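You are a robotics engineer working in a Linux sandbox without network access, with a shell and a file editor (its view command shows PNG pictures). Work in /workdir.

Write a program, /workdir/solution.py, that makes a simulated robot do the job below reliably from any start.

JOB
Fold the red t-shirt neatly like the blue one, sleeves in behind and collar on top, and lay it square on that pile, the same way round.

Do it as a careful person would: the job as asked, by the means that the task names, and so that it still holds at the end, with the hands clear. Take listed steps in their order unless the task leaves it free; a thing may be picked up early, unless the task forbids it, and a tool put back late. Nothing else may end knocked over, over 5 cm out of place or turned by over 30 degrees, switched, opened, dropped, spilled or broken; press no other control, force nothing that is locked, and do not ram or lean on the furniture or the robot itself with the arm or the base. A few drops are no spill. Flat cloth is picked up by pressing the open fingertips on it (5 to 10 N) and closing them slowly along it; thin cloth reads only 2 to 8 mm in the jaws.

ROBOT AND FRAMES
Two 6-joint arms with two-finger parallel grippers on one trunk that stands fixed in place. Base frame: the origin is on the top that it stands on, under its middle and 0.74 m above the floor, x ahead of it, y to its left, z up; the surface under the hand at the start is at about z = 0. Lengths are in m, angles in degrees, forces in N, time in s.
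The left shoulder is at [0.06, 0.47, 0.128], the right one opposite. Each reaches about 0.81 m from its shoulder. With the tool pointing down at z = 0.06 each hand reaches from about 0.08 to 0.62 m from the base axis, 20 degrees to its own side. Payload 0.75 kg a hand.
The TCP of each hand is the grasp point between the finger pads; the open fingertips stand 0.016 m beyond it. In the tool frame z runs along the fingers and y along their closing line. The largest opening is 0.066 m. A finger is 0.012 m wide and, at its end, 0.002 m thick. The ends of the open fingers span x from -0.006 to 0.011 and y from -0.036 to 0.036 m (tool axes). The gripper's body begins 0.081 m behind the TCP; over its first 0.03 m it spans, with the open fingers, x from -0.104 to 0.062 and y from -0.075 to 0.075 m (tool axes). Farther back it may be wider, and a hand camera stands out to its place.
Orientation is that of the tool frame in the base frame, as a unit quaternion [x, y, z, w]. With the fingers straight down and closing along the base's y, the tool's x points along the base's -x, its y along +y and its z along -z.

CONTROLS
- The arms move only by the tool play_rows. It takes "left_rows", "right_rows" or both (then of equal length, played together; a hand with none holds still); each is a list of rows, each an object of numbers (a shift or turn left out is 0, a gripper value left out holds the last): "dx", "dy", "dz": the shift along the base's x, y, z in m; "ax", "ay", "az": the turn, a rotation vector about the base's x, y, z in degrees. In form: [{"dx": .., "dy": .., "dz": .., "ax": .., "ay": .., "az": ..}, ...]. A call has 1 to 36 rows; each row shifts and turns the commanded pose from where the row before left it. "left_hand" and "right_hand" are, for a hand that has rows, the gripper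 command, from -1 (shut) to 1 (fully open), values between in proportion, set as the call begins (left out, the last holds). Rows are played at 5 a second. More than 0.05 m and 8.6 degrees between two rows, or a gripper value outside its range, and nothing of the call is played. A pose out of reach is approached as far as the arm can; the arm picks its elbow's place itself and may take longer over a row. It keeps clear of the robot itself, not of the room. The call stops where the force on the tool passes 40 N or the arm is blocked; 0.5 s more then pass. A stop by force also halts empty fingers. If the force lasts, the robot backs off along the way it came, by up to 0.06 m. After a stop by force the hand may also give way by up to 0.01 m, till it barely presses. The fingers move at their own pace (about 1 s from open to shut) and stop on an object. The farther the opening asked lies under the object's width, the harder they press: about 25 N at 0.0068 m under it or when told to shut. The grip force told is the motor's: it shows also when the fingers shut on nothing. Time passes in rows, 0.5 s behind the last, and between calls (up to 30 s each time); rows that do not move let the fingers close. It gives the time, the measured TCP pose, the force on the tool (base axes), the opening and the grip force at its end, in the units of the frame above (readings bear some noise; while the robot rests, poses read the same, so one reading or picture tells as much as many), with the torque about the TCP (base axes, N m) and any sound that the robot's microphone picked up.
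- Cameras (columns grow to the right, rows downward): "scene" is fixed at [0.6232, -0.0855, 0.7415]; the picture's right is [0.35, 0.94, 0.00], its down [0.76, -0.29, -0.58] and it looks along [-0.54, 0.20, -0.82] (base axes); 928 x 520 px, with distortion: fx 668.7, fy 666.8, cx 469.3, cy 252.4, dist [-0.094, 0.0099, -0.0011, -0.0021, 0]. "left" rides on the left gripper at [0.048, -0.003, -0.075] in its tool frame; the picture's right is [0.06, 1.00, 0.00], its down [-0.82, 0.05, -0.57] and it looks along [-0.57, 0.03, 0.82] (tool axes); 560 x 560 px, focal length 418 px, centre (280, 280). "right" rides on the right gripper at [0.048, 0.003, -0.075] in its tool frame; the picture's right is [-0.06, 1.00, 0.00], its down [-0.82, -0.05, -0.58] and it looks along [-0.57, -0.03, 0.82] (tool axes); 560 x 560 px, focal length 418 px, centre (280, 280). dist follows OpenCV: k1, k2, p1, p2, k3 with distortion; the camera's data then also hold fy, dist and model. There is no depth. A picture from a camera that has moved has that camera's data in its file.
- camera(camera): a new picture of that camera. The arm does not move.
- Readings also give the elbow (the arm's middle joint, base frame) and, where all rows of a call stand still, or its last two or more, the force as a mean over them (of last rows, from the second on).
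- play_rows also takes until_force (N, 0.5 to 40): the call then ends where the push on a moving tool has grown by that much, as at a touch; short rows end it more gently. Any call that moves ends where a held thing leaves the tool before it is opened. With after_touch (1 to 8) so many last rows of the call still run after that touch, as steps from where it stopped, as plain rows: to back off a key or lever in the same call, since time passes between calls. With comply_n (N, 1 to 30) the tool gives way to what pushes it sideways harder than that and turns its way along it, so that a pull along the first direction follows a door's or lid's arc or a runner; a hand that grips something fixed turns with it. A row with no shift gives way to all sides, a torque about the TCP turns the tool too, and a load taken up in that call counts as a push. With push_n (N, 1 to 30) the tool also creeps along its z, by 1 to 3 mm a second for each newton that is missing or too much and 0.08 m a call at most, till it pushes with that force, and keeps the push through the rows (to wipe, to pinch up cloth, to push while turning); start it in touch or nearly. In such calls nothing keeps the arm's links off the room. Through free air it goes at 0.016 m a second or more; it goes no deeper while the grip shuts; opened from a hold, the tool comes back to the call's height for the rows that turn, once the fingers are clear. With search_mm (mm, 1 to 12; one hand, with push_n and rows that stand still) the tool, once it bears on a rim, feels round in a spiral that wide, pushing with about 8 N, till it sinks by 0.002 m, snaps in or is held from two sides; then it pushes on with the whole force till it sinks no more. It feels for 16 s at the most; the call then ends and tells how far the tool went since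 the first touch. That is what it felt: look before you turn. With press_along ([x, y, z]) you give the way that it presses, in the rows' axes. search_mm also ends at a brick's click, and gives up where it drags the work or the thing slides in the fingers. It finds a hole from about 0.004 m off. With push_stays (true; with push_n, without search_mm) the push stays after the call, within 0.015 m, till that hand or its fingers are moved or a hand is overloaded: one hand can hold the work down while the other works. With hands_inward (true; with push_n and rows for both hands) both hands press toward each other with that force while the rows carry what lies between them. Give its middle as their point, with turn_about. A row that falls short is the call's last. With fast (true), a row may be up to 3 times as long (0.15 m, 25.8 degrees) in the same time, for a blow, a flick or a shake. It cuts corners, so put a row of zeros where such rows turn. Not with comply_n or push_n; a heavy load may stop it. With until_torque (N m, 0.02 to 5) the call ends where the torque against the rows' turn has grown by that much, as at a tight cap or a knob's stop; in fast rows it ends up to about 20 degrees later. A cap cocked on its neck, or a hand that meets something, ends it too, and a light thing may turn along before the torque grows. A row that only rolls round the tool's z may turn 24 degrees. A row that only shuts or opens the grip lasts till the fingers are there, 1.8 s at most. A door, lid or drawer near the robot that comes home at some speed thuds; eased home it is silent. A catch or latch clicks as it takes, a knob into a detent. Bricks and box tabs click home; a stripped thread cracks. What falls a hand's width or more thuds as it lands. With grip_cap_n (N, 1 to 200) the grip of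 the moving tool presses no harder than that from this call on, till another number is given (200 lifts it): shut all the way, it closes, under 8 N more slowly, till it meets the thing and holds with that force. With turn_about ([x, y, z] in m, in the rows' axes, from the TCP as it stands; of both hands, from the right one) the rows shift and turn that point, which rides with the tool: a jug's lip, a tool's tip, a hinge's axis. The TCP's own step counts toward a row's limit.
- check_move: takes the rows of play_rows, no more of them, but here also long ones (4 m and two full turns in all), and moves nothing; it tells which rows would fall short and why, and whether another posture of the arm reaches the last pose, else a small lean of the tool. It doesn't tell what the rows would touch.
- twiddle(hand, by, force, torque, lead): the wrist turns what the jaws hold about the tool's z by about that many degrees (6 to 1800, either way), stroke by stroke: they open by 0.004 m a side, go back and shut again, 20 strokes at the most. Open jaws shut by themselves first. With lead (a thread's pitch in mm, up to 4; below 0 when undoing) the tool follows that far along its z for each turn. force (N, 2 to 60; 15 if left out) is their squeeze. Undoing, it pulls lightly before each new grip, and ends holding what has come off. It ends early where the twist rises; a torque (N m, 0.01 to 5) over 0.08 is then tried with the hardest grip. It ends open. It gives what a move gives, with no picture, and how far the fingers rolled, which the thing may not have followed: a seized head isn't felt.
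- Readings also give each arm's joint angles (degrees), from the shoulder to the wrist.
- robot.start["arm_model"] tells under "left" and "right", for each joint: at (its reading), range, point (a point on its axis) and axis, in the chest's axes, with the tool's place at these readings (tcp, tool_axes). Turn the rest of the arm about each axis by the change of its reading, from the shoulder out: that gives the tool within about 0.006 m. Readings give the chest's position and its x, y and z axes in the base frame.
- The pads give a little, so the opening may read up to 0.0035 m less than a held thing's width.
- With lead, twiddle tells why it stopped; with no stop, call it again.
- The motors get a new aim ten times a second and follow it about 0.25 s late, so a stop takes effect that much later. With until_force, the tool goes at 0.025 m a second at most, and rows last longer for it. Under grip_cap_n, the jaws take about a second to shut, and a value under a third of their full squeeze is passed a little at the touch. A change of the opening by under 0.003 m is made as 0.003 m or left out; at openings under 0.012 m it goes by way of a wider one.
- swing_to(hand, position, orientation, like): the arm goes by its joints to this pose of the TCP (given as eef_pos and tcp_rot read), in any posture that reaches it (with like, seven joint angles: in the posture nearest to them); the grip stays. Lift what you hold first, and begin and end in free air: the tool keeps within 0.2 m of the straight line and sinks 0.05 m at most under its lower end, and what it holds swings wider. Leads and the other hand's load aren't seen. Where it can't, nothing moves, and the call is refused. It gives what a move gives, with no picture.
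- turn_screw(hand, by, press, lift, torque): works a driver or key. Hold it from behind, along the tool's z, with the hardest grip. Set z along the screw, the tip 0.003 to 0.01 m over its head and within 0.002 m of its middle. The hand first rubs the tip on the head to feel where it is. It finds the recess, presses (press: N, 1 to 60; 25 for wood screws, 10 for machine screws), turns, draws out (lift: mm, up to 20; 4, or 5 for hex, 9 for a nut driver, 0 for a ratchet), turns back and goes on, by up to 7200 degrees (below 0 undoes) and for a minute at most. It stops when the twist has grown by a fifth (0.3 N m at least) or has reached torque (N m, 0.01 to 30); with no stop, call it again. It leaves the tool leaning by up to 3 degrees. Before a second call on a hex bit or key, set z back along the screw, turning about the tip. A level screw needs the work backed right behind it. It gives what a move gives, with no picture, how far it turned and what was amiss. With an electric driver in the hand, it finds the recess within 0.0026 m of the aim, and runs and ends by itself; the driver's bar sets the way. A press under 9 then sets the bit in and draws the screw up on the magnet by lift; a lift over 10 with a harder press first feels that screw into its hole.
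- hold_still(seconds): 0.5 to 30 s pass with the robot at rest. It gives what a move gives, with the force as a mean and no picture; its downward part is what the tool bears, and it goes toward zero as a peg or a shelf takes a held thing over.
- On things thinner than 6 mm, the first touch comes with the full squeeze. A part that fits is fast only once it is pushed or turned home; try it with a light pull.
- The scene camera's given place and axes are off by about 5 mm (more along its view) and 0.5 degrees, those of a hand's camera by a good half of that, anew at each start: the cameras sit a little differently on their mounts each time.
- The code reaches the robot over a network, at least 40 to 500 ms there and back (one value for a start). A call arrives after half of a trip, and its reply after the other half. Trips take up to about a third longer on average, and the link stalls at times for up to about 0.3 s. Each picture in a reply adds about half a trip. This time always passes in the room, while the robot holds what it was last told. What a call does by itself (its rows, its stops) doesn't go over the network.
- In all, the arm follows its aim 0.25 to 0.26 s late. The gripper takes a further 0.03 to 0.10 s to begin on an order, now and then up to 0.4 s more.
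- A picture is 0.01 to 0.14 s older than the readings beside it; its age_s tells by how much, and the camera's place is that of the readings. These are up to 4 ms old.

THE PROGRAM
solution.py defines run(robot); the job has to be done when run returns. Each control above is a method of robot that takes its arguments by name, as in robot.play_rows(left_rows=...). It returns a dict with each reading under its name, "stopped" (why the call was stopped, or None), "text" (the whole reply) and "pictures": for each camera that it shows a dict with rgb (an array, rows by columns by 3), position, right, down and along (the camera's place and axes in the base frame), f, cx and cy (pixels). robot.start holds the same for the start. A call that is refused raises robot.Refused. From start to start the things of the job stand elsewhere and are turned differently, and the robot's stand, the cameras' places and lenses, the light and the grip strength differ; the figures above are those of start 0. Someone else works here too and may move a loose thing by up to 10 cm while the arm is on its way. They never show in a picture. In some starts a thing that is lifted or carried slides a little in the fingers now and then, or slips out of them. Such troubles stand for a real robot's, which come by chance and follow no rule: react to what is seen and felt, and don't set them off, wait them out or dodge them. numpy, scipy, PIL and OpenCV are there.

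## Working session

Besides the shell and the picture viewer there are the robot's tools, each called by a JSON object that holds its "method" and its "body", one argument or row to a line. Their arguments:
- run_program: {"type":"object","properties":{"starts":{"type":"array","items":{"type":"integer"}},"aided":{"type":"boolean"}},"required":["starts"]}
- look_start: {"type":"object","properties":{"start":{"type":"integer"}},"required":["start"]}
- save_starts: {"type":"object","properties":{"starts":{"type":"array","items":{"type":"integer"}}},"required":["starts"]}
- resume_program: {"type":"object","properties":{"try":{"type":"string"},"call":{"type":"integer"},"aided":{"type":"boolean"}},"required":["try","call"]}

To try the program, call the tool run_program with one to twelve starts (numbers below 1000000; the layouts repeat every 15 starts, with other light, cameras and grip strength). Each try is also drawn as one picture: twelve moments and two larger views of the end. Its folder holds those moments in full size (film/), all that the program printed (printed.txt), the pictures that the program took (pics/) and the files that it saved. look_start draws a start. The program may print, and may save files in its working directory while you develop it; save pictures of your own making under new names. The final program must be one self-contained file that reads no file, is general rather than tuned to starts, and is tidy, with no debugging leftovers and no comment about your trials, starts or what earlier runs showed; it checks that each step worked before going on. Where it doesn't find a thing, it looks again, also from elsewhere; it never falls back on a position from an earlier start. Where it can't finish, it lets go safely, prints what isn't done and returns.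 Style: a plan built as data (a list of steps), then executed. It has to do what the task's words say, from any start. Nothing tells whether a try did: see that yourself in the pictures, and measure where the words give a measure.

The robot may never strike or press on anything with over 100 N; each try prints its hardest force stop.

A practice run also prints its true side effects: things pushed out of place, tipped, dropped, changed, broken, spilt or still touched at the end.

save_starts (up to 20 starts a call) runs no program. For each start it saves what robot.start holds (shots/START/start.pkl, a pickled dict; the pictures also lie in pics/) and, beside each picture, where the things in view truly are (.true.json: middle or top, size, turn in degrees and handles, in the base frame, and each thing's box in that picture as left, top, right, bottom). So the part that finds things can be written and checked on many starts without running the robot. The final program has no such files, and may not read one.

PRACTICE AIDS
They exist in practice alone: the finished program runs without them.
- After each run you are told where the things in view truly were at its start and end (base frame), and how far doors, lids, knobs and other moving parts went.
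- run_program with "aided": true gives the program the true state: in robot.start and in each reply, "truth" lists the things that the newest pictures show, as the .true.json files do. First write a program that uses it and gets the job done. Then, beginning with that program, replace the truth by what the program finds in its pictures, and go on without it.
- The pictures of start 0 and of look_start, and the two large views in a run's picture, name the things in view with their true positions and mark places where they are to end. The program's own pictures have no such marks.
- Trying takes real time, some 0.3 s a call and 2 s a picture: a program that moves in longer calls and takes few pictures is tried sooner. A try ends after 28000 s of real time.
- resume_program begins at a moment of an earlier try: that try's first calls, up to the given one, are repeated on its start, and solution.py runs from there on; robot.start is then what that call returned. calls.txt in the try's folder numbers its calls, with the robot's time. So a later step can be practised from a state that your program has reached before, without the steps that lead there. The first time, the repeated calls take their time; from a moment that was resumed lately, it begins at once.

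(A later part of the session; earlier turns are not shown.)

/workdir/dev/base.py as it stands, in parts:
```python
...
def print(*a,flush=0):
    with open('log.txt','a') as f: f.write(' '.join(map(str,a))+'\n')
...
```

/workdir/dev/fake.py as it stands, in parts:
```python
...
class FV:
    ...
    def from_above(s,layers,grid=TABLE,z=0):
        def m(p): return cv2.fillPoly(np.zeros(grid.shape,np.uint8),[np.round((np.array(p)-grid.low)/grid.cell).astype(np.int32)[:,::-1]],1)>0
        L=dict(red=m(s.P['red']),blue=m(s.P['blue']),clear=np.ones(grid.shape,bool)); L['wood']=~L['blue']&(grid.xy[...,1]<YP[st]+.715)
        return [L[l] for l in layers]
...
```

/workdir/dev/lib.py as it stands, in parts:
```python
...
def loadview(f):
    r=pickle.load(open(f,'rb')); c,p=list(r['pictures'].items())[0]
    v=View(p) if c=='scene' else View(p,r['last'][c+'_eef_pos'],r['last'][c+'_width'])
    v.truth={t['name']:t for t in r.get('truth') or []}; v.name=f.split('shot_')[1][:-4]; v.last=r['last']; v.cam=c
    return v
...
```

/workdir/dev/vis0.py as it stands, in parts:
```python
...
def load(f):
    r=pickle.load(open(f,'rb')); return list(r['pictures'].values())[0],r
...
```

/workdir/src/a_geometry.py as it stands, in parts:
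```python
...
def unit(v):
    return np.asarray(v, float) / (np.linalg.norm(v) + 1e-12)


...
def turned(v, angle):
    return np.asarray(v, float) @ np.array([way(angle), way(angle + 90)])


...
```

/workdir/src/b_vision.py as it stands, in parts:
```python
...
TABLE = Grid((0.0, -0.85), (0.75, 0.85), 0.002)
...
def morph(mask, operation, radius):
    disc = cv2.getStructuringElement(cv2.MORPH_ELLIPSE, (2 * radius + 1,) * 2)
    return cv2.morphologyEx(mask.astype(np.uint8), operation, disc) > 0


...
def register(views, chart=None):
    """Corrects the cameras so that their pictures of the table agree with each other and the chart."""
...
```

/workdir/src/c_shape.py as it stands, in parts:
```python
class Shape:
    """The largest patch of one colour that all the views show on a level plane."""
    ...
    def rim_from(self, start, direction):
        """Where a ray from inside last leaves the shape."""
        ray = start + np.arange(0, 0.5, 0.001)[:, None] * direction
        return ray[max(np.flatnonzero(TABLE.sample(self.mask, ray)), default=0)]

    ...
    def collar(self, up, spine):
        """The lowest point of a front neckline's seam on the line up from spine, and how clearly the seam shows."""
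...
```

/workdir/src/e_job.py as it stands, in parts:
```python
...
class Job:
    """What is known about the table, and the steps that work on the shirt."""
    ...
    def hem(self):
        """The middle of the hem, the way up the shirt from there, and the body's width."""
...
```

View /workdir/pics/m.png

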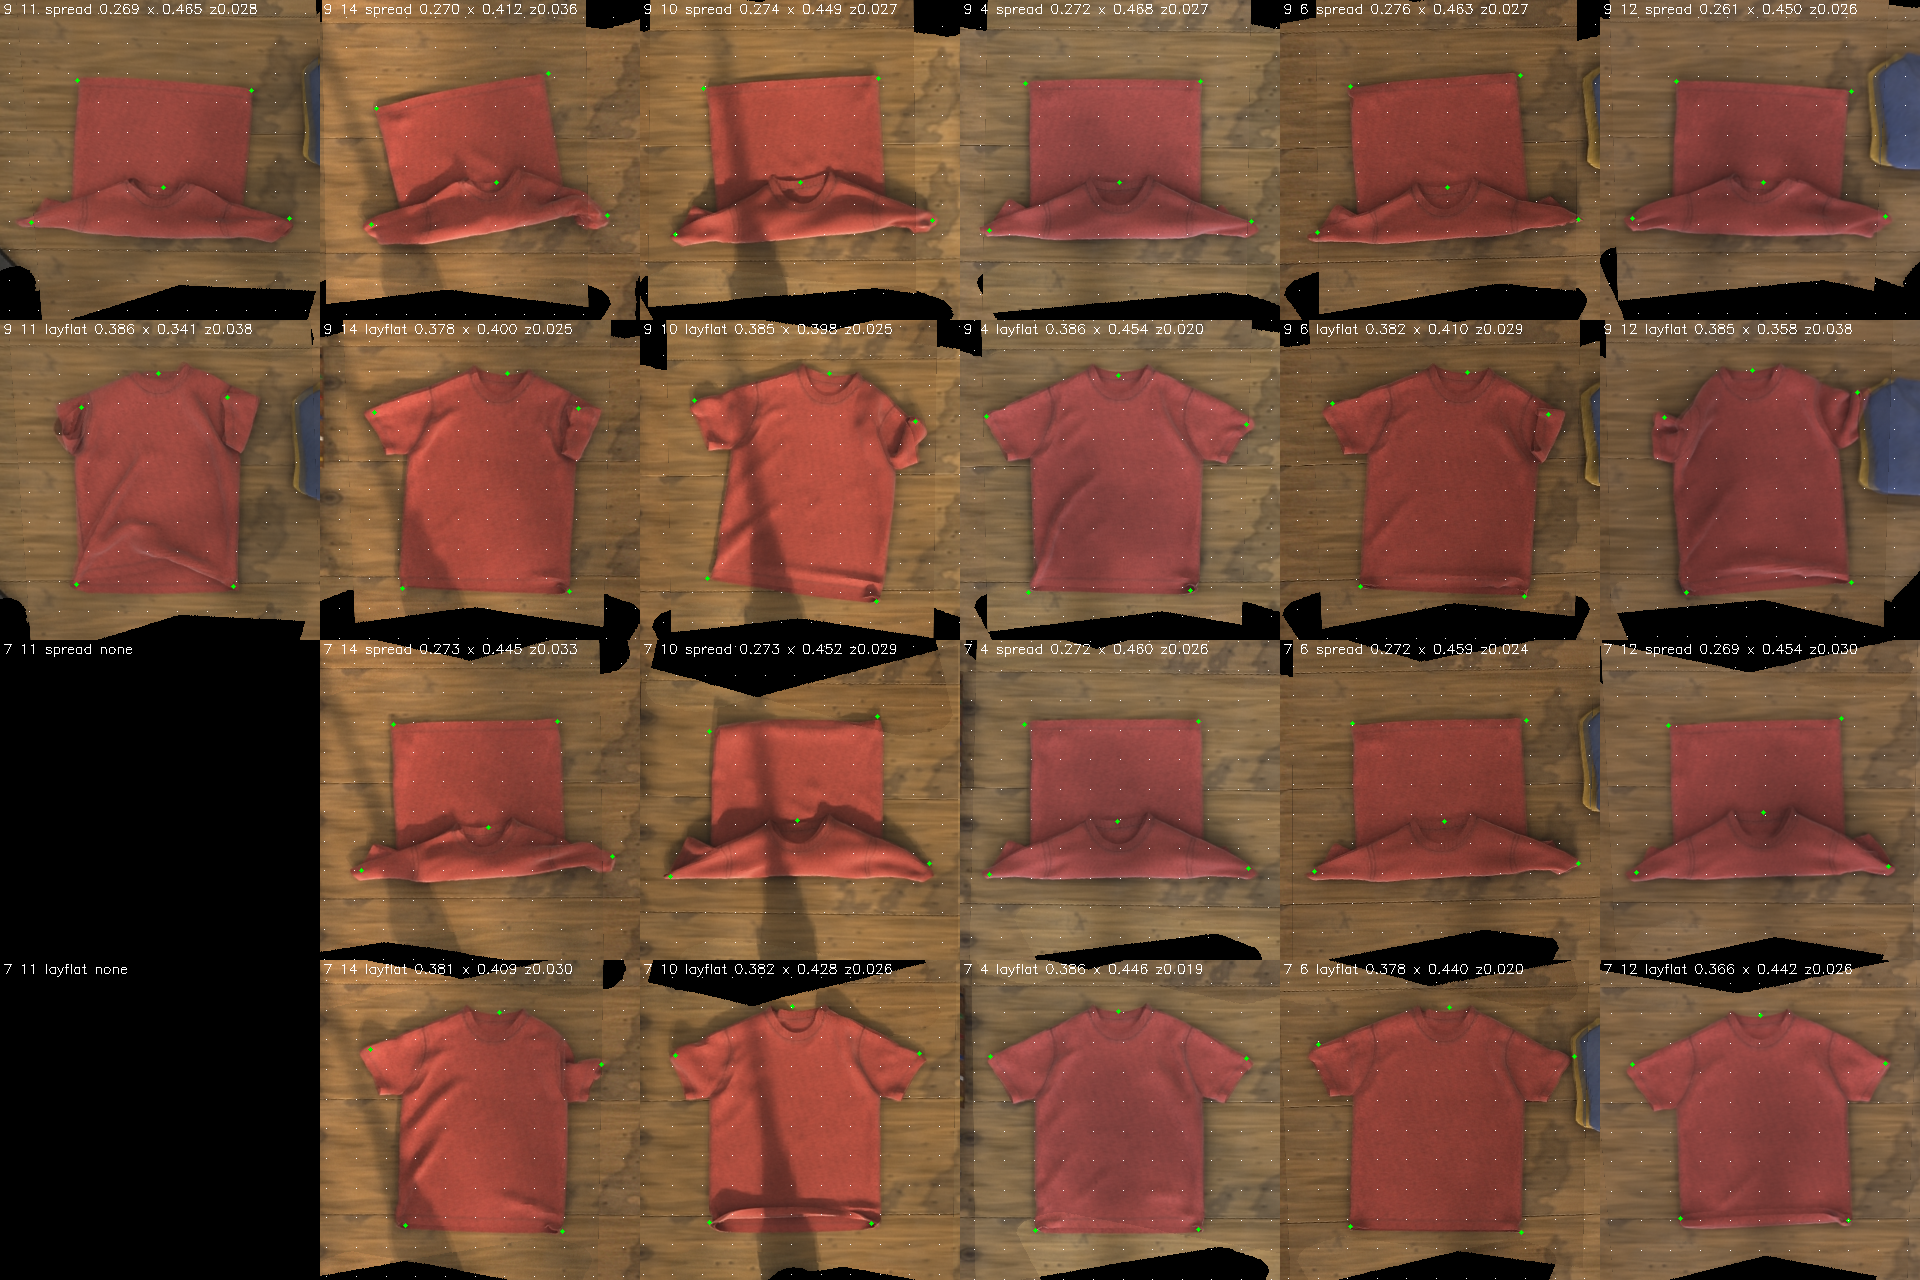

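```bash
cd /workdir; ls runs/007_start12 | grep -v shot_; for r in 007 009; do grep -E "layflat #" runs/${r}_start12/log.txt | grep -v truth| cut -c1-200; done; grep -n -A12 "def lay_flat" runs/007_start12/*.py | cut -c1-200; sed -n '30,32p' runs/007_start12/calls.txt | cut -c1-300
```

```text
calls.txt
film
film.png
log.txt
pics
printed.txt
solution.py
[221] layflat #23 t52 l [0.434 0.153 0.174] [-87  -2 -10] e [-4  2 -2] F [-6  4 -3] w36.0 r [ 0.451 -0.118  0.175] [92 -2 10] e [ 1 -8 -1] F [-7 -5 -3] w35.8 
[224] layflat #24 t53 l [0.44  0.151 0.08 ] [-88   2 -12] e [1 0 4] F [0 0 2] w36.0 r [ 0.449 -0.109  0.082] [93  0 12] e [-1  1  6] F [1 1 1] w35.8 
[228] layflat #27 t55 l [0.437 0.152 0.026] [-88   0 -12] e [-2  0  2] F [1 0 1] w36.0 r [ 0.45  -0.108  0.024] [93  0 12] e [0 2 0] F [0 1 2] w35.8 
[238] layflat #28 t56 l [0.437 0.151 0.019] [-87   1 -12] e [ 1  0 -6] F [0 0 5] w36.2 r [ 0.451 -0.106  0.019] [93  0 12] e [ 1  1 -5] F [0 0 6] w35.8 
[251] layflat #29 t58 l [0.437 0.15  0.019] [-88   1 -13] e [-1 -1 -1] F [ 1 -1  7] w3.1 r [ 0.452 -0.105  0.019] [93  0 13] e [0 1 0] F [1 1 6] w2.5 
[294] layflat #30 t62 l [0.545 0.127 0.389] [-90  36 -36] e [  5  -1 -11] F [ 3 -3  2] w3.1 r [ 0.541 -0.126  0.386] [90 36 35] e [  1   1 -14] F [-7 -4 -7] w2.5 
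[338] layflat #31 t65 l [0.15  0.13  0.036] [-90  31 -11] e [ 0  2 14] F [ 0 -1  2] w3.1 r [ 0.153 -0.134  0.033] [91 31 11] e [ 3 -7 11] F [0 1 2] w2.5 
[351] layflat #32 t66 l [0.151 0.13  0.035] [-91  31 -11] e [ 2  1 -1] F [ 1 -1  2] w20.0 r [ 0.154 -0.135  0.033] [91 32 11] e [ 1 -1 -1] F [1 1 3] w19.4 
[361] layflat #33 t68 l [0.1   0.134 0.102] [-91  32  -9] e [ -1   4 -12] F [ 0 -1 -2] w20.0 r [ 0.102 -0.137  0.104] [91 32 10] e [-1 -2 -8] F [ 1 -1 -2] w19.4 
[370] layflat #34 t72 l [0.266 0.119 0.479] [ 86   5 -57] e [ 1 -7 -1] F [-3  3 -5] w66.1 r [ 0.263 -0.119  0.481] [-86   4  57] e [-2  8  1] F [-3 -3 -5] w66.1 
[337] layflat #22 t44 l [0.428 0.029 0.174] [-91   0 -13] e [ 0  4 -2] F [-7  8 -3] w35.8 r [ 0.416 -0.241  0.184] [88 -1 11] e [-1 -1  8] F [2 1 2] w35.8 
[339] layflat #23 t46 l [0.431 0.027 0.082] [-93   0 -12] e [2 2 6] F [1 0 1] w35.8 r [ 0.415 -0.24   0.076] [88  1 11] e [-2  0  0] F [0 1 2] w35.8 
[346] layflat #26 t47 l [0.427 0.028 0.024] [-93  -1 -12] e [-1  3  0] F [ 1 -2  1] w35.8 r [ 0.417 -0.239  0.024] [88  1 12] e [1 1 0] F [1 1 2] w35.8 
[361] layflat #27 t48 l [0.428 0.027 0.019] [-93  -1 -12] e [ 1 -1 -5] F [0 0 4] w35.8 r [ 0.419 -0.238  0.019] [88  1 12] e [ 1  1 -5] F [0 0 8] w36.0 
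[379] layflat #28 t50 l [0.427 0.025 0.018] [-93  -1 -12] e [-2 -2  0] F [1 0 7] w3.4 r [ 0.419 -0.237  0.019] [87  1 13] e [0 0 0] F [-1  0  8] w2.3 
[425] layflat #29 t54 l [0.542 0.009 0.387] [-90  45 -52] e [  2  -1 -13] F [-7  6 -4] w3.2 r [ 0.542 -0.251  0.387] [90 31 24] e [  2  -2 -13] F [-8 -2 -5] w2.2 
[465] layflat #30 t58 l [0.15  0.011 0.036] [-91  24 -11] e [ 0  0 14] F [ 0 -1  3] w3.2 r [ 0.153 -0.252  0.032] [90 27 -2] e [ 3 -4 10] F [0 2 1] w2.2 
[477] layflat #31 t59 l [0.15  0.011 0.035] [-91  24 -11] e [ 0  1 -1] F [ 0 -2  2] w20.3 r [ 0.151 -0.257  0.029] [91 26 -4] e [-2 -5 -3] F [ 0 -3  0] w20.2 
[490] layflat #32 t60 l [0.096 0.016 0.097] [-90 -10  -9] e [ -5   5 -18] F [-1  1 -3] w20.3 r [ 0.103 -0.254  0.106] [91 26 -5] e [ 2  3 -2] F [ 1  0 -3] w20.2 
[494] layflat #33 t64 l [0.241 0.098 0.482] [ 79   5 -71] e [  7 -12   2] F [ 0  0 -2] w65.9 r [ 0.307 -0.15   0.475] [-87   3  51] e [-2  7 -5] F [-4 -2 -6] w65.5 
666:    def lay_flat(self):
667-        """Hangs the shirt from its hem corners and lays it out with the collar ahead."""
668-        middle, up, width = self.hem()
669-        y, across = self.bench[1], turned(up, 90) * np.sign(up[0])
670-        spots = {hand: self.shirt.rim_from(middle + up * 0.015, SIDE[hand] * across) - SIDE[hand] * across * 0.014
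671-                 for hand in HANDS}
672-        spin, span = 90 - heading(across), np.linalg.norm(spots["left"] - spots["right"]) - 0.004
673-        lift = [station(middle + up * 0.03, 0.08), station((0.36, y), 0.27, span=span),
674-                station((0.45, y), 0.4, spin, span=span), station((0.54, y), 0.4, spin, span=span)]
675-        lay = [station((x, y), z, spin, tilt * X, span) for x, z, tilt in ((0.51, 0.36, 0), (0.21, 0.07, 20), (0.15, 0.022, 30))]
676-        self.carry(spots, [lift, lay], -X, inward=12)
677-        self.up = X
678-        self.look(self.bench)
30 61.8 s play_rows
31 65.4 s play_rows
32 66.5 s play_rows
```

```bash
cd /workdir; diff <(sed -n '/^# -.* moving/,/def fold_line/p' runs/007_start12/solution.py) <(sed -n '/^# -.* moving/,/def fold_line/p' runs/009_start12/solution.py) | cut -c1-170 | grep -E "^<" | head -60; for r in 007 009; do for s in 4 6 10 14; do grep -E "survey \(|survey Pile|survey .*\) \[" runs/${r}_start$s/log.txt | cut -c1-200;  grep -E "layflat #" runs/${r}_start$s/log.txt | grep -E "0\.3[89][0-9]*\]" | cut -c1-200; done; done
```

```text
< def station(middle, z, spin=0.0, tilt=(0, 0), span=None, inward=10):
<     """Where two hands hold the line between their pinches."""
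<     return dict(middle=np.array(middle, float), z=z, spin=spin, tilt=np.array(tilt, float), span=span, inward=inward)
<                         at["tilt"] - SIDE[hand] * along * at["inward"]] for hand in HANDS}
< def choose_grasps(spots, stations, inward):
<         for lean in range(inward, 40, 6):
<             grasps = {hand: pinch_pose(hand, spots[hand], yaw, -SIDE[hand] * lean * (along @ way(yaw)))
<                 options.append((rolls.sum() + 20 * np.maximum(rolls - 155, 0).sum() + 3 * lean, grasps))
<         poses = {hand: view_pose(hand, target, len(hands) == 2) for hand in hands}
<                 target = (shape.middle + hidden) / 2
<         self.bench = np.array([0.34, np.clip(0, self.room[0] + 0.25, self.room[1] - 0.27)])
<         shirt, y = self.shirt, self.bench[1]
<         spots = {hand: shirt.inside_tip(shirt.outline[end], 0.014) for hand, end in zip(HANDS, ends)}
[21] survey ([ 0.384 -0.437] [1. 0.] 0.190 0.172) (-0.356 0.286) [0.34 0.  ]
[254] layflat #31 t54 l [0.542 0.13  0.386] [-90  36 -35] e [  2   2 -14] F [-7  4 -6] w3.0 r [ 0.542 -0.126  0.388] [90 37 36] e [  2   3 -12] F [-7 -4 -5] w2.5 
[13] survey ([ 0.385 -0.284] [1.    0.026] 0.190 0.172) (-0.200 0.456) [0.34 0.05]
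[260] layflat #30 t49 l [0.542 0.18  0.388] [-90  33 -30] e [  2   1 -12] F [-7  3 -5] w3.1 r [ 0.54  -0.075  0.393] [91 40 43] e [ 0  3 -7] F [-1  0  0] w2.0 
[20] survey ([ 0.382 -0.435] [0.999 0.044] 0.190 0.170) (-0.352 0.280) [0.34 0.  ]
[310] layflat #31 t56 l [0.541 0.122 0.391] [-90  38 -36] e [ 1 -1 -9] F [-7  5 -5] w3.2 r [ 0.544 -0.123  0.387] [90 37 36] e [  4   1 -13] F [-4 -3 -3] w2.9 
[26] survey ([ 0.386 -0.472] [1. 0.] 0.186 0.166) (-0.408 0.216) [ 0.34  -0.054]
[364] layflat #32 t64 l [0.54  0.071 0.383] [-90  40 -43] e [  0   0 -17] F [-6  4 -4] w3.0 r [ 0.541 -0.177  0.393] [90 34 31] e [ 1  1 -7] F [0 0 2] w2.7 
[22] survey ([ 0.385 -0.438] [1.    0.017] 0.191 0.172) (-0.354 0.284) [ 0.34 -0.04]
[423] layflat #30 t58 l [0.544 0.092 0.387] [-90  39 -41] e [  4   1 -13] F [1 0 2] w2.0 r [ 0.542 -0.168  0.39 ] [90 35 32] e [  2   2 -11] F [-3 -1 -2] w2.2 
[24] survey ([ 0.386 -0.285] [0.999 0.044] 0.190 0.171) (-0.198 0.454) [0.34  0.052]
[367] layflat #32 t54 l [0.544 0.18  0.389] [-90  34 -30] e [  4  -1 -11] F [-7  3 -5] w3.1 r [ 0.543 -0.074  0.391] [90 40 43] e [ 3  3 -9] F [-7 -4 -5] w2.7 
[33] survey ([ 0.383 -0.433] [1.    0.026] 0.189 0.170) (-0.352 0.294) [ 0.34 -0.04]
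[457] layflat #32 t68 l [0.544 0.085 0.391] [-90  39 -41] e [ 4 -4 -9] F [-3  3 -2] w1.6 r [ 0.541 -0.17   0.386] [90 34 31] e [  1  -1 -14] F [-7 -4 -6] w2.9 
[21] survey ([ 0.385 -0.474] [1.    0.017] 0.187 0.169) (-0.408 0.218) [ 0.34 -0.04]
[451] layflat #29 t57 l [0.542 0.086 0.387] [-90  39 -41] e [  2  -2 -13] F [-2  1 -2] w2.4 r [ 0.541 -0.164  0.39 ] [90 35 31] e [  1   5 -10] F [-6 -3 -4] w2.1 
```

```bash
cd /workdir; grep -n -A26 "def push_pile" runs/008_start0/solution.py | cut -c1-170; tail -12 runs/008_start0/solution.py | cut -c1-220; for s in 0 3; do cut -c1-170 runs/008_start$s/log.txt | grep -v truth | tail -n +5 | grep -vE "0\.[1-4][0-9]* *\] \[" ; done; grep -E "spread #1[4-9]|spread #2" runs/009_start0/log.txt | cut -c1-420
```

```text
737:    def push_pile(self, goal, up):
738-        """Slides the pile by its lowest shirt, with open fingers that run along the table."""
739-        pile, gap = self.pile, goal - self.pile.middle
740-        quarter = round(heading(turned(gap, -heading(pile.up))) / 90)
741-        ahead, behind = turned(pile.up, 90 * quarter), (pile.length, pile.width)[quarter % 2] / 2 + 0.01
742-        travel, aside = turned(gap, -heading(ahead))
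743-        gap = turned((travel, np.clip(aside, -travel / 4, travel / 4)), heading(ahead))
744-        spin = np.clip(wrap(heading(up) - heading(pile.up)), -100 * travel, 100 * travel)
745-        hand = "right"
746-        yaw = heading(ahead)
747-        first, *route = (pinch_pose(hand, pile.middle + gap * part - turned(ahead, spin * max(part, 0)) * behind, yaw + spin * max(part, 0), VAR.get("lean", 24))
748-                         for part in (-0.025 / travel, 0, 0.25, 0.5, 0.75, 1))
749-        self.arms.hover({hand: first}, WIDE_OPEN)
750-        self.arms.press({hand: first}, 2)
751-        self.arms.view(hand)
752-        height = self.arms.pose(hand)[2] - first[2]
753-        self.arms.play([{hand: shifted(pose, up=height)} for pose in route], step=0.02, push_n=2, press_along=[0, 0, -1])
754-        self.arms.view(hand)
755-        self.arms.play([self.arms.moved([hand], -ahead * 0.025, 0.01), self.arms.moved([hand], -ahead * 0.04, 0.1)])
756-
757-
758-# ---- development hook
759-import pickle, time, traceback, collections
760-VAR = {}
761-TAG = ['start']; T0 = time.time()
762-np.set_printoptions(precision=3, suppress=True, linewidth=200, legacy='1.25')
763-def _f(a):
def probe(self):
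    R = 'right'; p0 = np.array([.4, -.2, .1, 90, 20, 35.]); self.arms.play([{R: shifted(p0, up=.1)}], fast=True, step=.07, turn=14)
    for y in (-.15, -.2, -.25):
        for x in (.2, .24, .28):
            r = self.arms.robot.r.check_move(right_rows=[Arms.row(self.arms.pose(R), np.r_[x, y, .07, p0[3:]])]); note('probe', x, y, posture(R, np.r_[x, y, .07, p0[3:]])[0], r['text'][:200].replace('\n', ' '))
Job.trip = trip; Job.probe = probe
def run(robot):
    spy = Spy(robot); job = Job(spy)
    key = tuple(np.round(robot.start['left_eef_pos'], 4)); s = KEYS.get(key)
    VAR.update(TABLE_OF_VARS.get(s, {})); note('start', s, VAR)
    dev_run(job, ['survey', 'trip'] + ['probe'] * (s == 0))
TABLE_OF_VARS = {0: dict(to=(.32, -.11)), 3: dict(to=(.32, -.11), lean=15), 11: dict(to=(.33, -.40)), 9: dict(to=(.31, -.11), lean=33)}
[17] trip #8 t15 r [ 0.393 -0.515  0.075] [92 -1 24] e [-1 -2 -1] F [1 0 2] w66.1 
[18] trip #9 t16 r [ 0.394 -0.511  0.023] [92 -1 24] e [ 0  2 -1] F [-1  0  1] w66.1 
[19] trip #10 t17 r [ 0.395 -0.511  0.021] [93 -1 24] e [ 1  0 -2] F [-1  0  4] w65.8 
[30] trip #12 t22 r [ 0.34  -0.272  0.022] [91  0 24] e [ 16 -61   1] F [1 1 0] w66.1 stopped in row 17 (right hand): the force on the tool passed its limit at 40 N (the 
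[30] trip FAIL Traceback (most recent call last):
  File "solution.py", line 793, in dev_run
    try: getattr(job, name)()
         ~~~~~~~~~~~~~~~~~~^^
  File "solution.py", line 805, in trip
    ~~~~~~~~~~~~~~^^^^^^^^^^^^^^^
  File "solution.py", line 753, in push_pile
    self.arms.play([{hand: shifted(pose, up=height)} for pose in route], step=0.02, push_n=2, press_along=[0, 0, -1])
    ~~~~~~~~~~~~~~^^^^^^^^^^^^^^^^^^^^^^^^^^^^^^^^^^^^^^^^^^^^^^^^^^^^^^^^^^^^^^^^^^^^^^^^^^^^^^^^^^^^^^^^^^^^^^^^^^^
  File "solution.py", line 472, in play
    raise Trouble(self.reading["stopped"])
<run_path>.Trouble: stopped in row 17 (right hand): the force on the tool passed its limit at 40 N (the readings are from after the stop); the commanded pose is now the m

[20] trip #8 t17 r [ 0.39  -0.712  0.081] [91  0 14] e [ 0 -5  5] F [ 1 -1  2] w66.0 
[21] trip #9 t18 r [ 0.386 -0.706  0.024] [91  0 15] e [-4  1  0] F [1 0 2] w66.0 
[22] trip #10 t20 r [ 0.385 -0.706  0.02 ] [91  0 15] e [-1  0 -4] F [0 0 2] w66.0 
[53] trip #12 t26 r [ 0.322 -0.214  0.018] [91 -1 14] e [ 0 -6 -2] F [-3 -4  2] w66.0 
[73] trip #20 t43 r [0.314 0.006 0.074] [-86   0  -9] e [ 0  0 -2] F [ -6 -10  -2] w66.0 
[85] trip #21 t45 r [0.317 0.008 0.031] [-86   1  -8] e [3 3 7] F [1 4 8] w65.8 
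[102] trip #22 t46 r [0.316 0.008 0.031] [-86   1  -8] e [-1 -1  0] F [-3 -4  5] w66.0 
[229] trip #24 t52 r [ 0.384 -0.479  0.032] [-89   0 -14] e [1 7 1] F [3 3 4] w66.0 
[79] spread #14 t23 l [0.362 0.112 0.02 ] [-77   6 -24] e [0 0 0] F [0 1 8] w45.2 r [ 0.406 -0.08   0.024] [103  -5  24] e [0 0 0] F [-1 -2  7] w44.7 
[163] spread #15 t29 l [0.359 0.11  0.019] [-78   5 -24] e [-3 -2 -1] F [-2  0  8] w4.6 r [ 0.407 -0.079  0.024] [103  -5  24] e [2 1 0] F [1 0 8] w3.8 
[247] spread #16 t33 l [0.496 0.186 0.31 ] [-87   3 -31] e [  4   2 -10] F [ 1 -1 -1] w4.6 r [ 0.509 -0.268  0.31 ] [91  0 30] e [  1  -3 -10] F [1 1 0] w0.6 stopped in row 14 (right hand): the held thing left the tool; the commanded pose is now the measured one
```

```bash
cd /workdir; cat > dev/pinches.py <<'E'
import re,glob,sys,collections
import numpy as np
pat=re.compile(r'([lr]) \[([^\]]*)\] \[([^\]]*)\] e \[([^\]]*)\] F \[([^\]]*)\] w([\d.]+)')
D=collections.defaultdict(list)
for run in sys.argv[1:]:
  for f in sorted(glob.glob(f'/workdir/runs/{int(run):03d}_*/log.txt')):
    prev={}; pt=0
    for l in open(f):
        m=re.match(r'\[\d+\] (\w+) #\d+ t(\d+)',l)
        if not m: continue
        for h,p,a,e,F,w in pat.findall(l):
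            w=float(w); F=float(F.split()[2])
            if h in prev and prev[h][0]>25 and w<15: D[m[1]].append((w,prev[h][1],int(m[2])-pt))
            prev[h]=(w,F)
        pt=int(m[2])
for k,v in D.items(): print(k,' '.join('%.1f/%d%s'%(w,F,'*'*(t>3)) for w,F,t in sorted(v)))
E
python3 dev/pinches.py 7 9; python3 - <<'E'
import pickle,glob
f=sorted(glob.glob('/workdir/runs/009_start9/shot_*'))[8]
print(pickle.load(open(f,'rb'))['last']['text'][:900])
E
```

```text
spread 0.0/6 1.9/13* 2.0/6 2.2/8 2.3/4* 2.3/5 2.3/12 2.5/8 2.6/2* 2.7/14* 2.8/5* 2.8/8* 2.9/5 2.9/6* 2.9/11 2.9/12* 3.1/3* 3.1/5 3.1/5 3.1/8* 3.2/3 3.2/7 3.2/8* 3.2/9* 3.4/6* 3.5/7 3.5/8 3.6/10* 3.7/3* 3.8/7* 3.9/8* 4.2/8* 4.3/9* 4.6/8* 4.8/3* 5.0/2* 5.0/12* 5.1/2*
layflat 1.6/2 1.7/14 2.0/4 2.2/9 2.2/9 2.3/5 2.3/6 2.3/8 2.3/8* 2.3/9 2.3/10 2.4/2 2.4/4 2.5/6 2.5/8 2.5/8 2.6/7 2.7/3 2.7/8 2.8/4 2.9/8 2.9/11 3.0/10 3.1/4 3.1/5 3.1/6 3.1/8 3.2/7 3.2/8 3.4/4 3.5/2 3.5/9 3.8/3 7.5/9*
foldfirstside 0.0/2 0.0/4* 2.0/7 2.1/4* 2.2/8* 2.3/7* 2.8/9* 2.9/10 3.0/2 3.1/5* 3.2/6* 3.2/8 3.2/11 3.2/11* 3.4/6* 3.5/4* 3.5/4* 3.7/8* 3.7/8* 3.7/8* 3.8/7* 4.1/3* 4.3/8* 4.5/6* 4.6/8* 4.7/9* 5.1/12* 5.8/8* 5.8/9* 6.0/3* 6.7/11* 7.7/8* 8.2/8* 8.2/10*
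foldsecondside 2.1/2 2.5/8* 2.6/9* 3.1/9 3.2/8* 3.2/8* 3.5/7* 3.5/12* 3.6/4 3.6/12 4.0/11* 4.2/9* 4.2/13* 4.3/7* 4.3/8* 4.3/9* 4.5/8* 4.5/10* 4.7/6* 4.7/9* 4.8/7* 5.0/10* 5.0/10* 5.2/9* 6.0/9* 6.7/9* 7.0/9* 7.0/9* 8.3/7*
crosshang 3.5/9 5.1/8* 5.5/10 5.5/10* 6.0/10* 6.4/10* 6.4/10* 6.7/10* 6.7/10* 7.0/10* 7.4/9* 8.5/11*
transfer 3.1/12* 3.2/9 3.2/9 4.3/9 4.5/9
foldacross 3.7/10 4.2/10* 4.5/9 5.5/9* 5.6/10* 5.9/5* 6.1/11* 6.2/8* 6.3/8* 6.4/7* 6.4/10* 7.3/10*
layonpile 0.0/3 2.2/8 6.1/7 6.7/5 6.7/7* 6.7/8* 7.0/7 7.7/7* 8.3/7* 8.6/8
t: 45.1
left_eef_pos: [0.2616, 0.117, 0.4814]
left_tcp_rot: [-0.531, 0.639, -0.45, -0.328]
left_force: [-3.5, 1.8, -2.6]
left_wrist_torque: [0.02, -0.08, 0.05]
left_width: 0.0658
left_grasp_force: 0.0
left_joint angles: [41.6, -14.9, 0.0, 80.5, 46.7, 63.7, 120.2]
left_elbow: [0.0459, 0.4832, 0.433]
right_eef_pos: [0.2693, -0.1218, 0.4787]
right_tcp_rot: [0.586, 0.631, 0.404, -0.309]
right_force: [-0.9, -2.5, -4.5]
right_wrist_torque: [-0.07, 0.0, 0.04]
right_width: 0.066
right_grasp_force: 0.0
right_joint angles: [42.1, -12.2, 0.0, 74.1, 39.0, 69.9, 130.9]
right_elbow: [0.0561, -0.4731, 0.4341]
left joints allow a turn about the tool's z of: [290.0, -50.0]
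right joints allow a turn about the tool's z of: [40.0, -300.0]
chest position: [0.0001, -0.0002, 0.1279]
chest axes: [[1.0, 0.0, 0.0], [0.0, 1.0, 0.0], [0.0, 0.0, 1.0]]
```

```bash
cd /workdir/dev; cat > t6.py <<'E'
from lib import *
def note(*a): pass
for D in sorted(glob.glob('/workdir/runs/00[79]_*')):
    fs=sorted(glob.glob(D+'/shot_*_layflat.pkl'))[-2:]
    if len(fs)<2: continue
    w=[loadview(f) for f in fs]; register(w); S=Shape(w,'red',.005)
    j=Job.__new__(Job); j.shirt=S; j.up=X
    try: m,up,wd=j.hem()
    except Trouble as t: print(D[-11:],t); continue
    c,cl=S.collar(up,m); ac=turned(up,90); u2=unit(c-m)
    tops=[(S.rim_from(c-u2*.1+turned(u2,90)*s,u2)-c)@u2 for s in (-.12,-.08,.08,.12)]
    sides=[(S.rim_from(m+u2*.17,turned(u2,a))-m)@turned(u2,a) for a in (-90,90)]
    print(D[-11:],'area %.3f w %.3f skew %.3f len %.3f clar %.2f span %.3f'%(S.area,wd,(c-m)@ac,(c-m)@up,cl,np.ptp(S.outline@ac)),np.array(tops),np.array(sides),end=' ')
    for f in sorted(glob.glob(D+'/shot_*_nearfoldfirstside.pkl')):
        v=loadview(f); red,clear,wood=v.from_above(('red','clear','wood'),z=.008); near=clear&(np.linalg.norm(TABLE.xy-v.pivot[:2],axis=2)<.09)
        o=[]
        for sh in (0,15,-15):
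            M=np.roll(S.mask,sh,0); o.append(((red&~morph(M,cv2.MORPH_DILATE,7))|(wood&morph(M,cv2.MORPH_ERODE,7)))[near].mean())
        print(np.array(o).round(2),end='')
    print()
E
python3 t6.py
```

```text
Traceback (most recent call last):
  File "/workdir/dev/t6.py", line 8, in <module>
    try: m,up,wd=j.hem()
                 ~~~~~^^
  File "/workdir/src/e_job.py", line 172, in hem
    note("hem", middle, down, uneven, width, [side[1:] for side in sides])
    ^^^^
NameError: name 'note' is not defined. Did you mean: 'None'?
```

```bash
cd /workdir/dev; echo "def note(*a): pass" >> lib.py; python3 t6.py
```

```text
/007_start0 area 0.105 w 0.274 skew -0.009 len 0.332 clar 0.61 span 0.382 [ 0.017  0.039  0.02  -0.004] [0.133 0.132] [0.   0.05 0.17][0.   0.17 0.1 ]
007_start10 area 0.115 w 0.289 skew -0.011 len 0.324 clar 0.72 span 0.430 [0.023 0.04  0.039 0.02 ] [0.142 0.145] [0.   0.05 0.23][0.01 0.17 0.12]
007_start12 area 0.111 w 0.287 skew -0.005 len 0.302 clar 0.79 span 0.444 [0.024 0.043 0.044 0.023] [0.14  0.145] [0.   0.13 0.15][0.   0.14 0.13]
007_start14 area 0.110 w 0.282 skew -0.007 len 0.322 clar 0.68 span 0.409 [0.01  0.04  0.035 0.019] [0.137 0.147] [0.   0.19 0.09][0.   0.03 0.18]
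/007_start3 area 0.115 w 0.280 skew 0.003 len 0.332 clar 0.81 span 0.409 [0.023 0.04  0.041 0.022] [0.14  0.144] [0.   0.21 0.07][0.   0.16 0.09]
/007_start4 area 0.116 w 0.282 skew 0.002 len 0.327 clar 0.79 span 0.446 [0.023 0.043 0.038 0.02 ] [0.138 0.143] [0.   0.05 0.23][0.   0.2  0.08]
/007_start6 area 0.116 w 0.289 skew -0.012 len 0.321 clar 0.82 span 0.442 [0.023 0.041 0.043 0.026] [0.14  0.149] [0.   0.17 0.1 ][0.   0.06 0.21]
/007_start9 area 0.117 w 0.287 skew -0.011 len 0.328 clar 0.78 span 0.438 [0.018 0.041 0.04  0.021] [0.142 0.145] [0.   0.03 0.2 ][0.   0.24 0.05]
009_start10 area 0.111 w 0.285 skew -0.004 len 0.325 clar 0.76 span 0.399 [0.016 0.04  0.039 0.019] [0.139 0.143] [0.   0.12 0.09][0.   0.23 0.1 ]
009_start11 area 0.104 w 0.269 skew -0.007 len 0.338 clar 0.72 span 0.338 [ 0.015  0.035  0.016 -0.002] [0.137 0.136] [0.   0.11 0.15][0.   0.12 0.07]
009_start12 area 0.106 w 0.283 skew -0.008 len 0.324 clar 0.76 span 0.358 [ 0.018  0.04   0.031 -0.025] [0.142 0.144] [0.   0.07 0.07][0.   0.17 0.13]
009_start13 area 0.116 w 0.286 skew 0.002 len 0.332 clar 0.77 span 0.410 [0.024 0.045 0.04  0.021] [0.144 0.145] [0.   0.19 0.03][0.01 0.31 0.02]
009_start14 area 0.110 w 0.287 skew -0.010 len 0.319 clar 0.77 span 0.398 [0.026 0.043 0.039 0.017] [0.14  0.143] [0.   0.14 0.1 ][0.01 0.09 0.21]
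/009_start3 area 0.122 w 0.293 skew -0.006 len 0.330 clar 0.80 span 0.460 [0.025 0.044 0.043 0.026] [0.142 0.149] [0.   0.14 0.03][0.   0.16 0.13]
/009_start4 area 0.117 w 0.281 skew 0.004 len 0.326 clar 0.75 span 0.458 [0.023 0.044 0.039 0.02 ] [0.141 0.144] [0.   0.12 0.11][0.01 0.28 0.03]
/009_start6 area 0.113 w 0.285 skew -0.010 len 0.322 clar 0.75 span 0.408 [0.026 0.043 0.041 0.022] [0.141 0.142] [0.   0.24 0.08][0.   0.11 0.17]
/009_start9 area 0.114 w 0.284 skew -0.005 len 0.330 clar 0.79 span 0.436 [0.024 0.04  0.035 0.011] [0.14  0.143] [0.   0.09 0.16][0.01 0.32 0.02]
```

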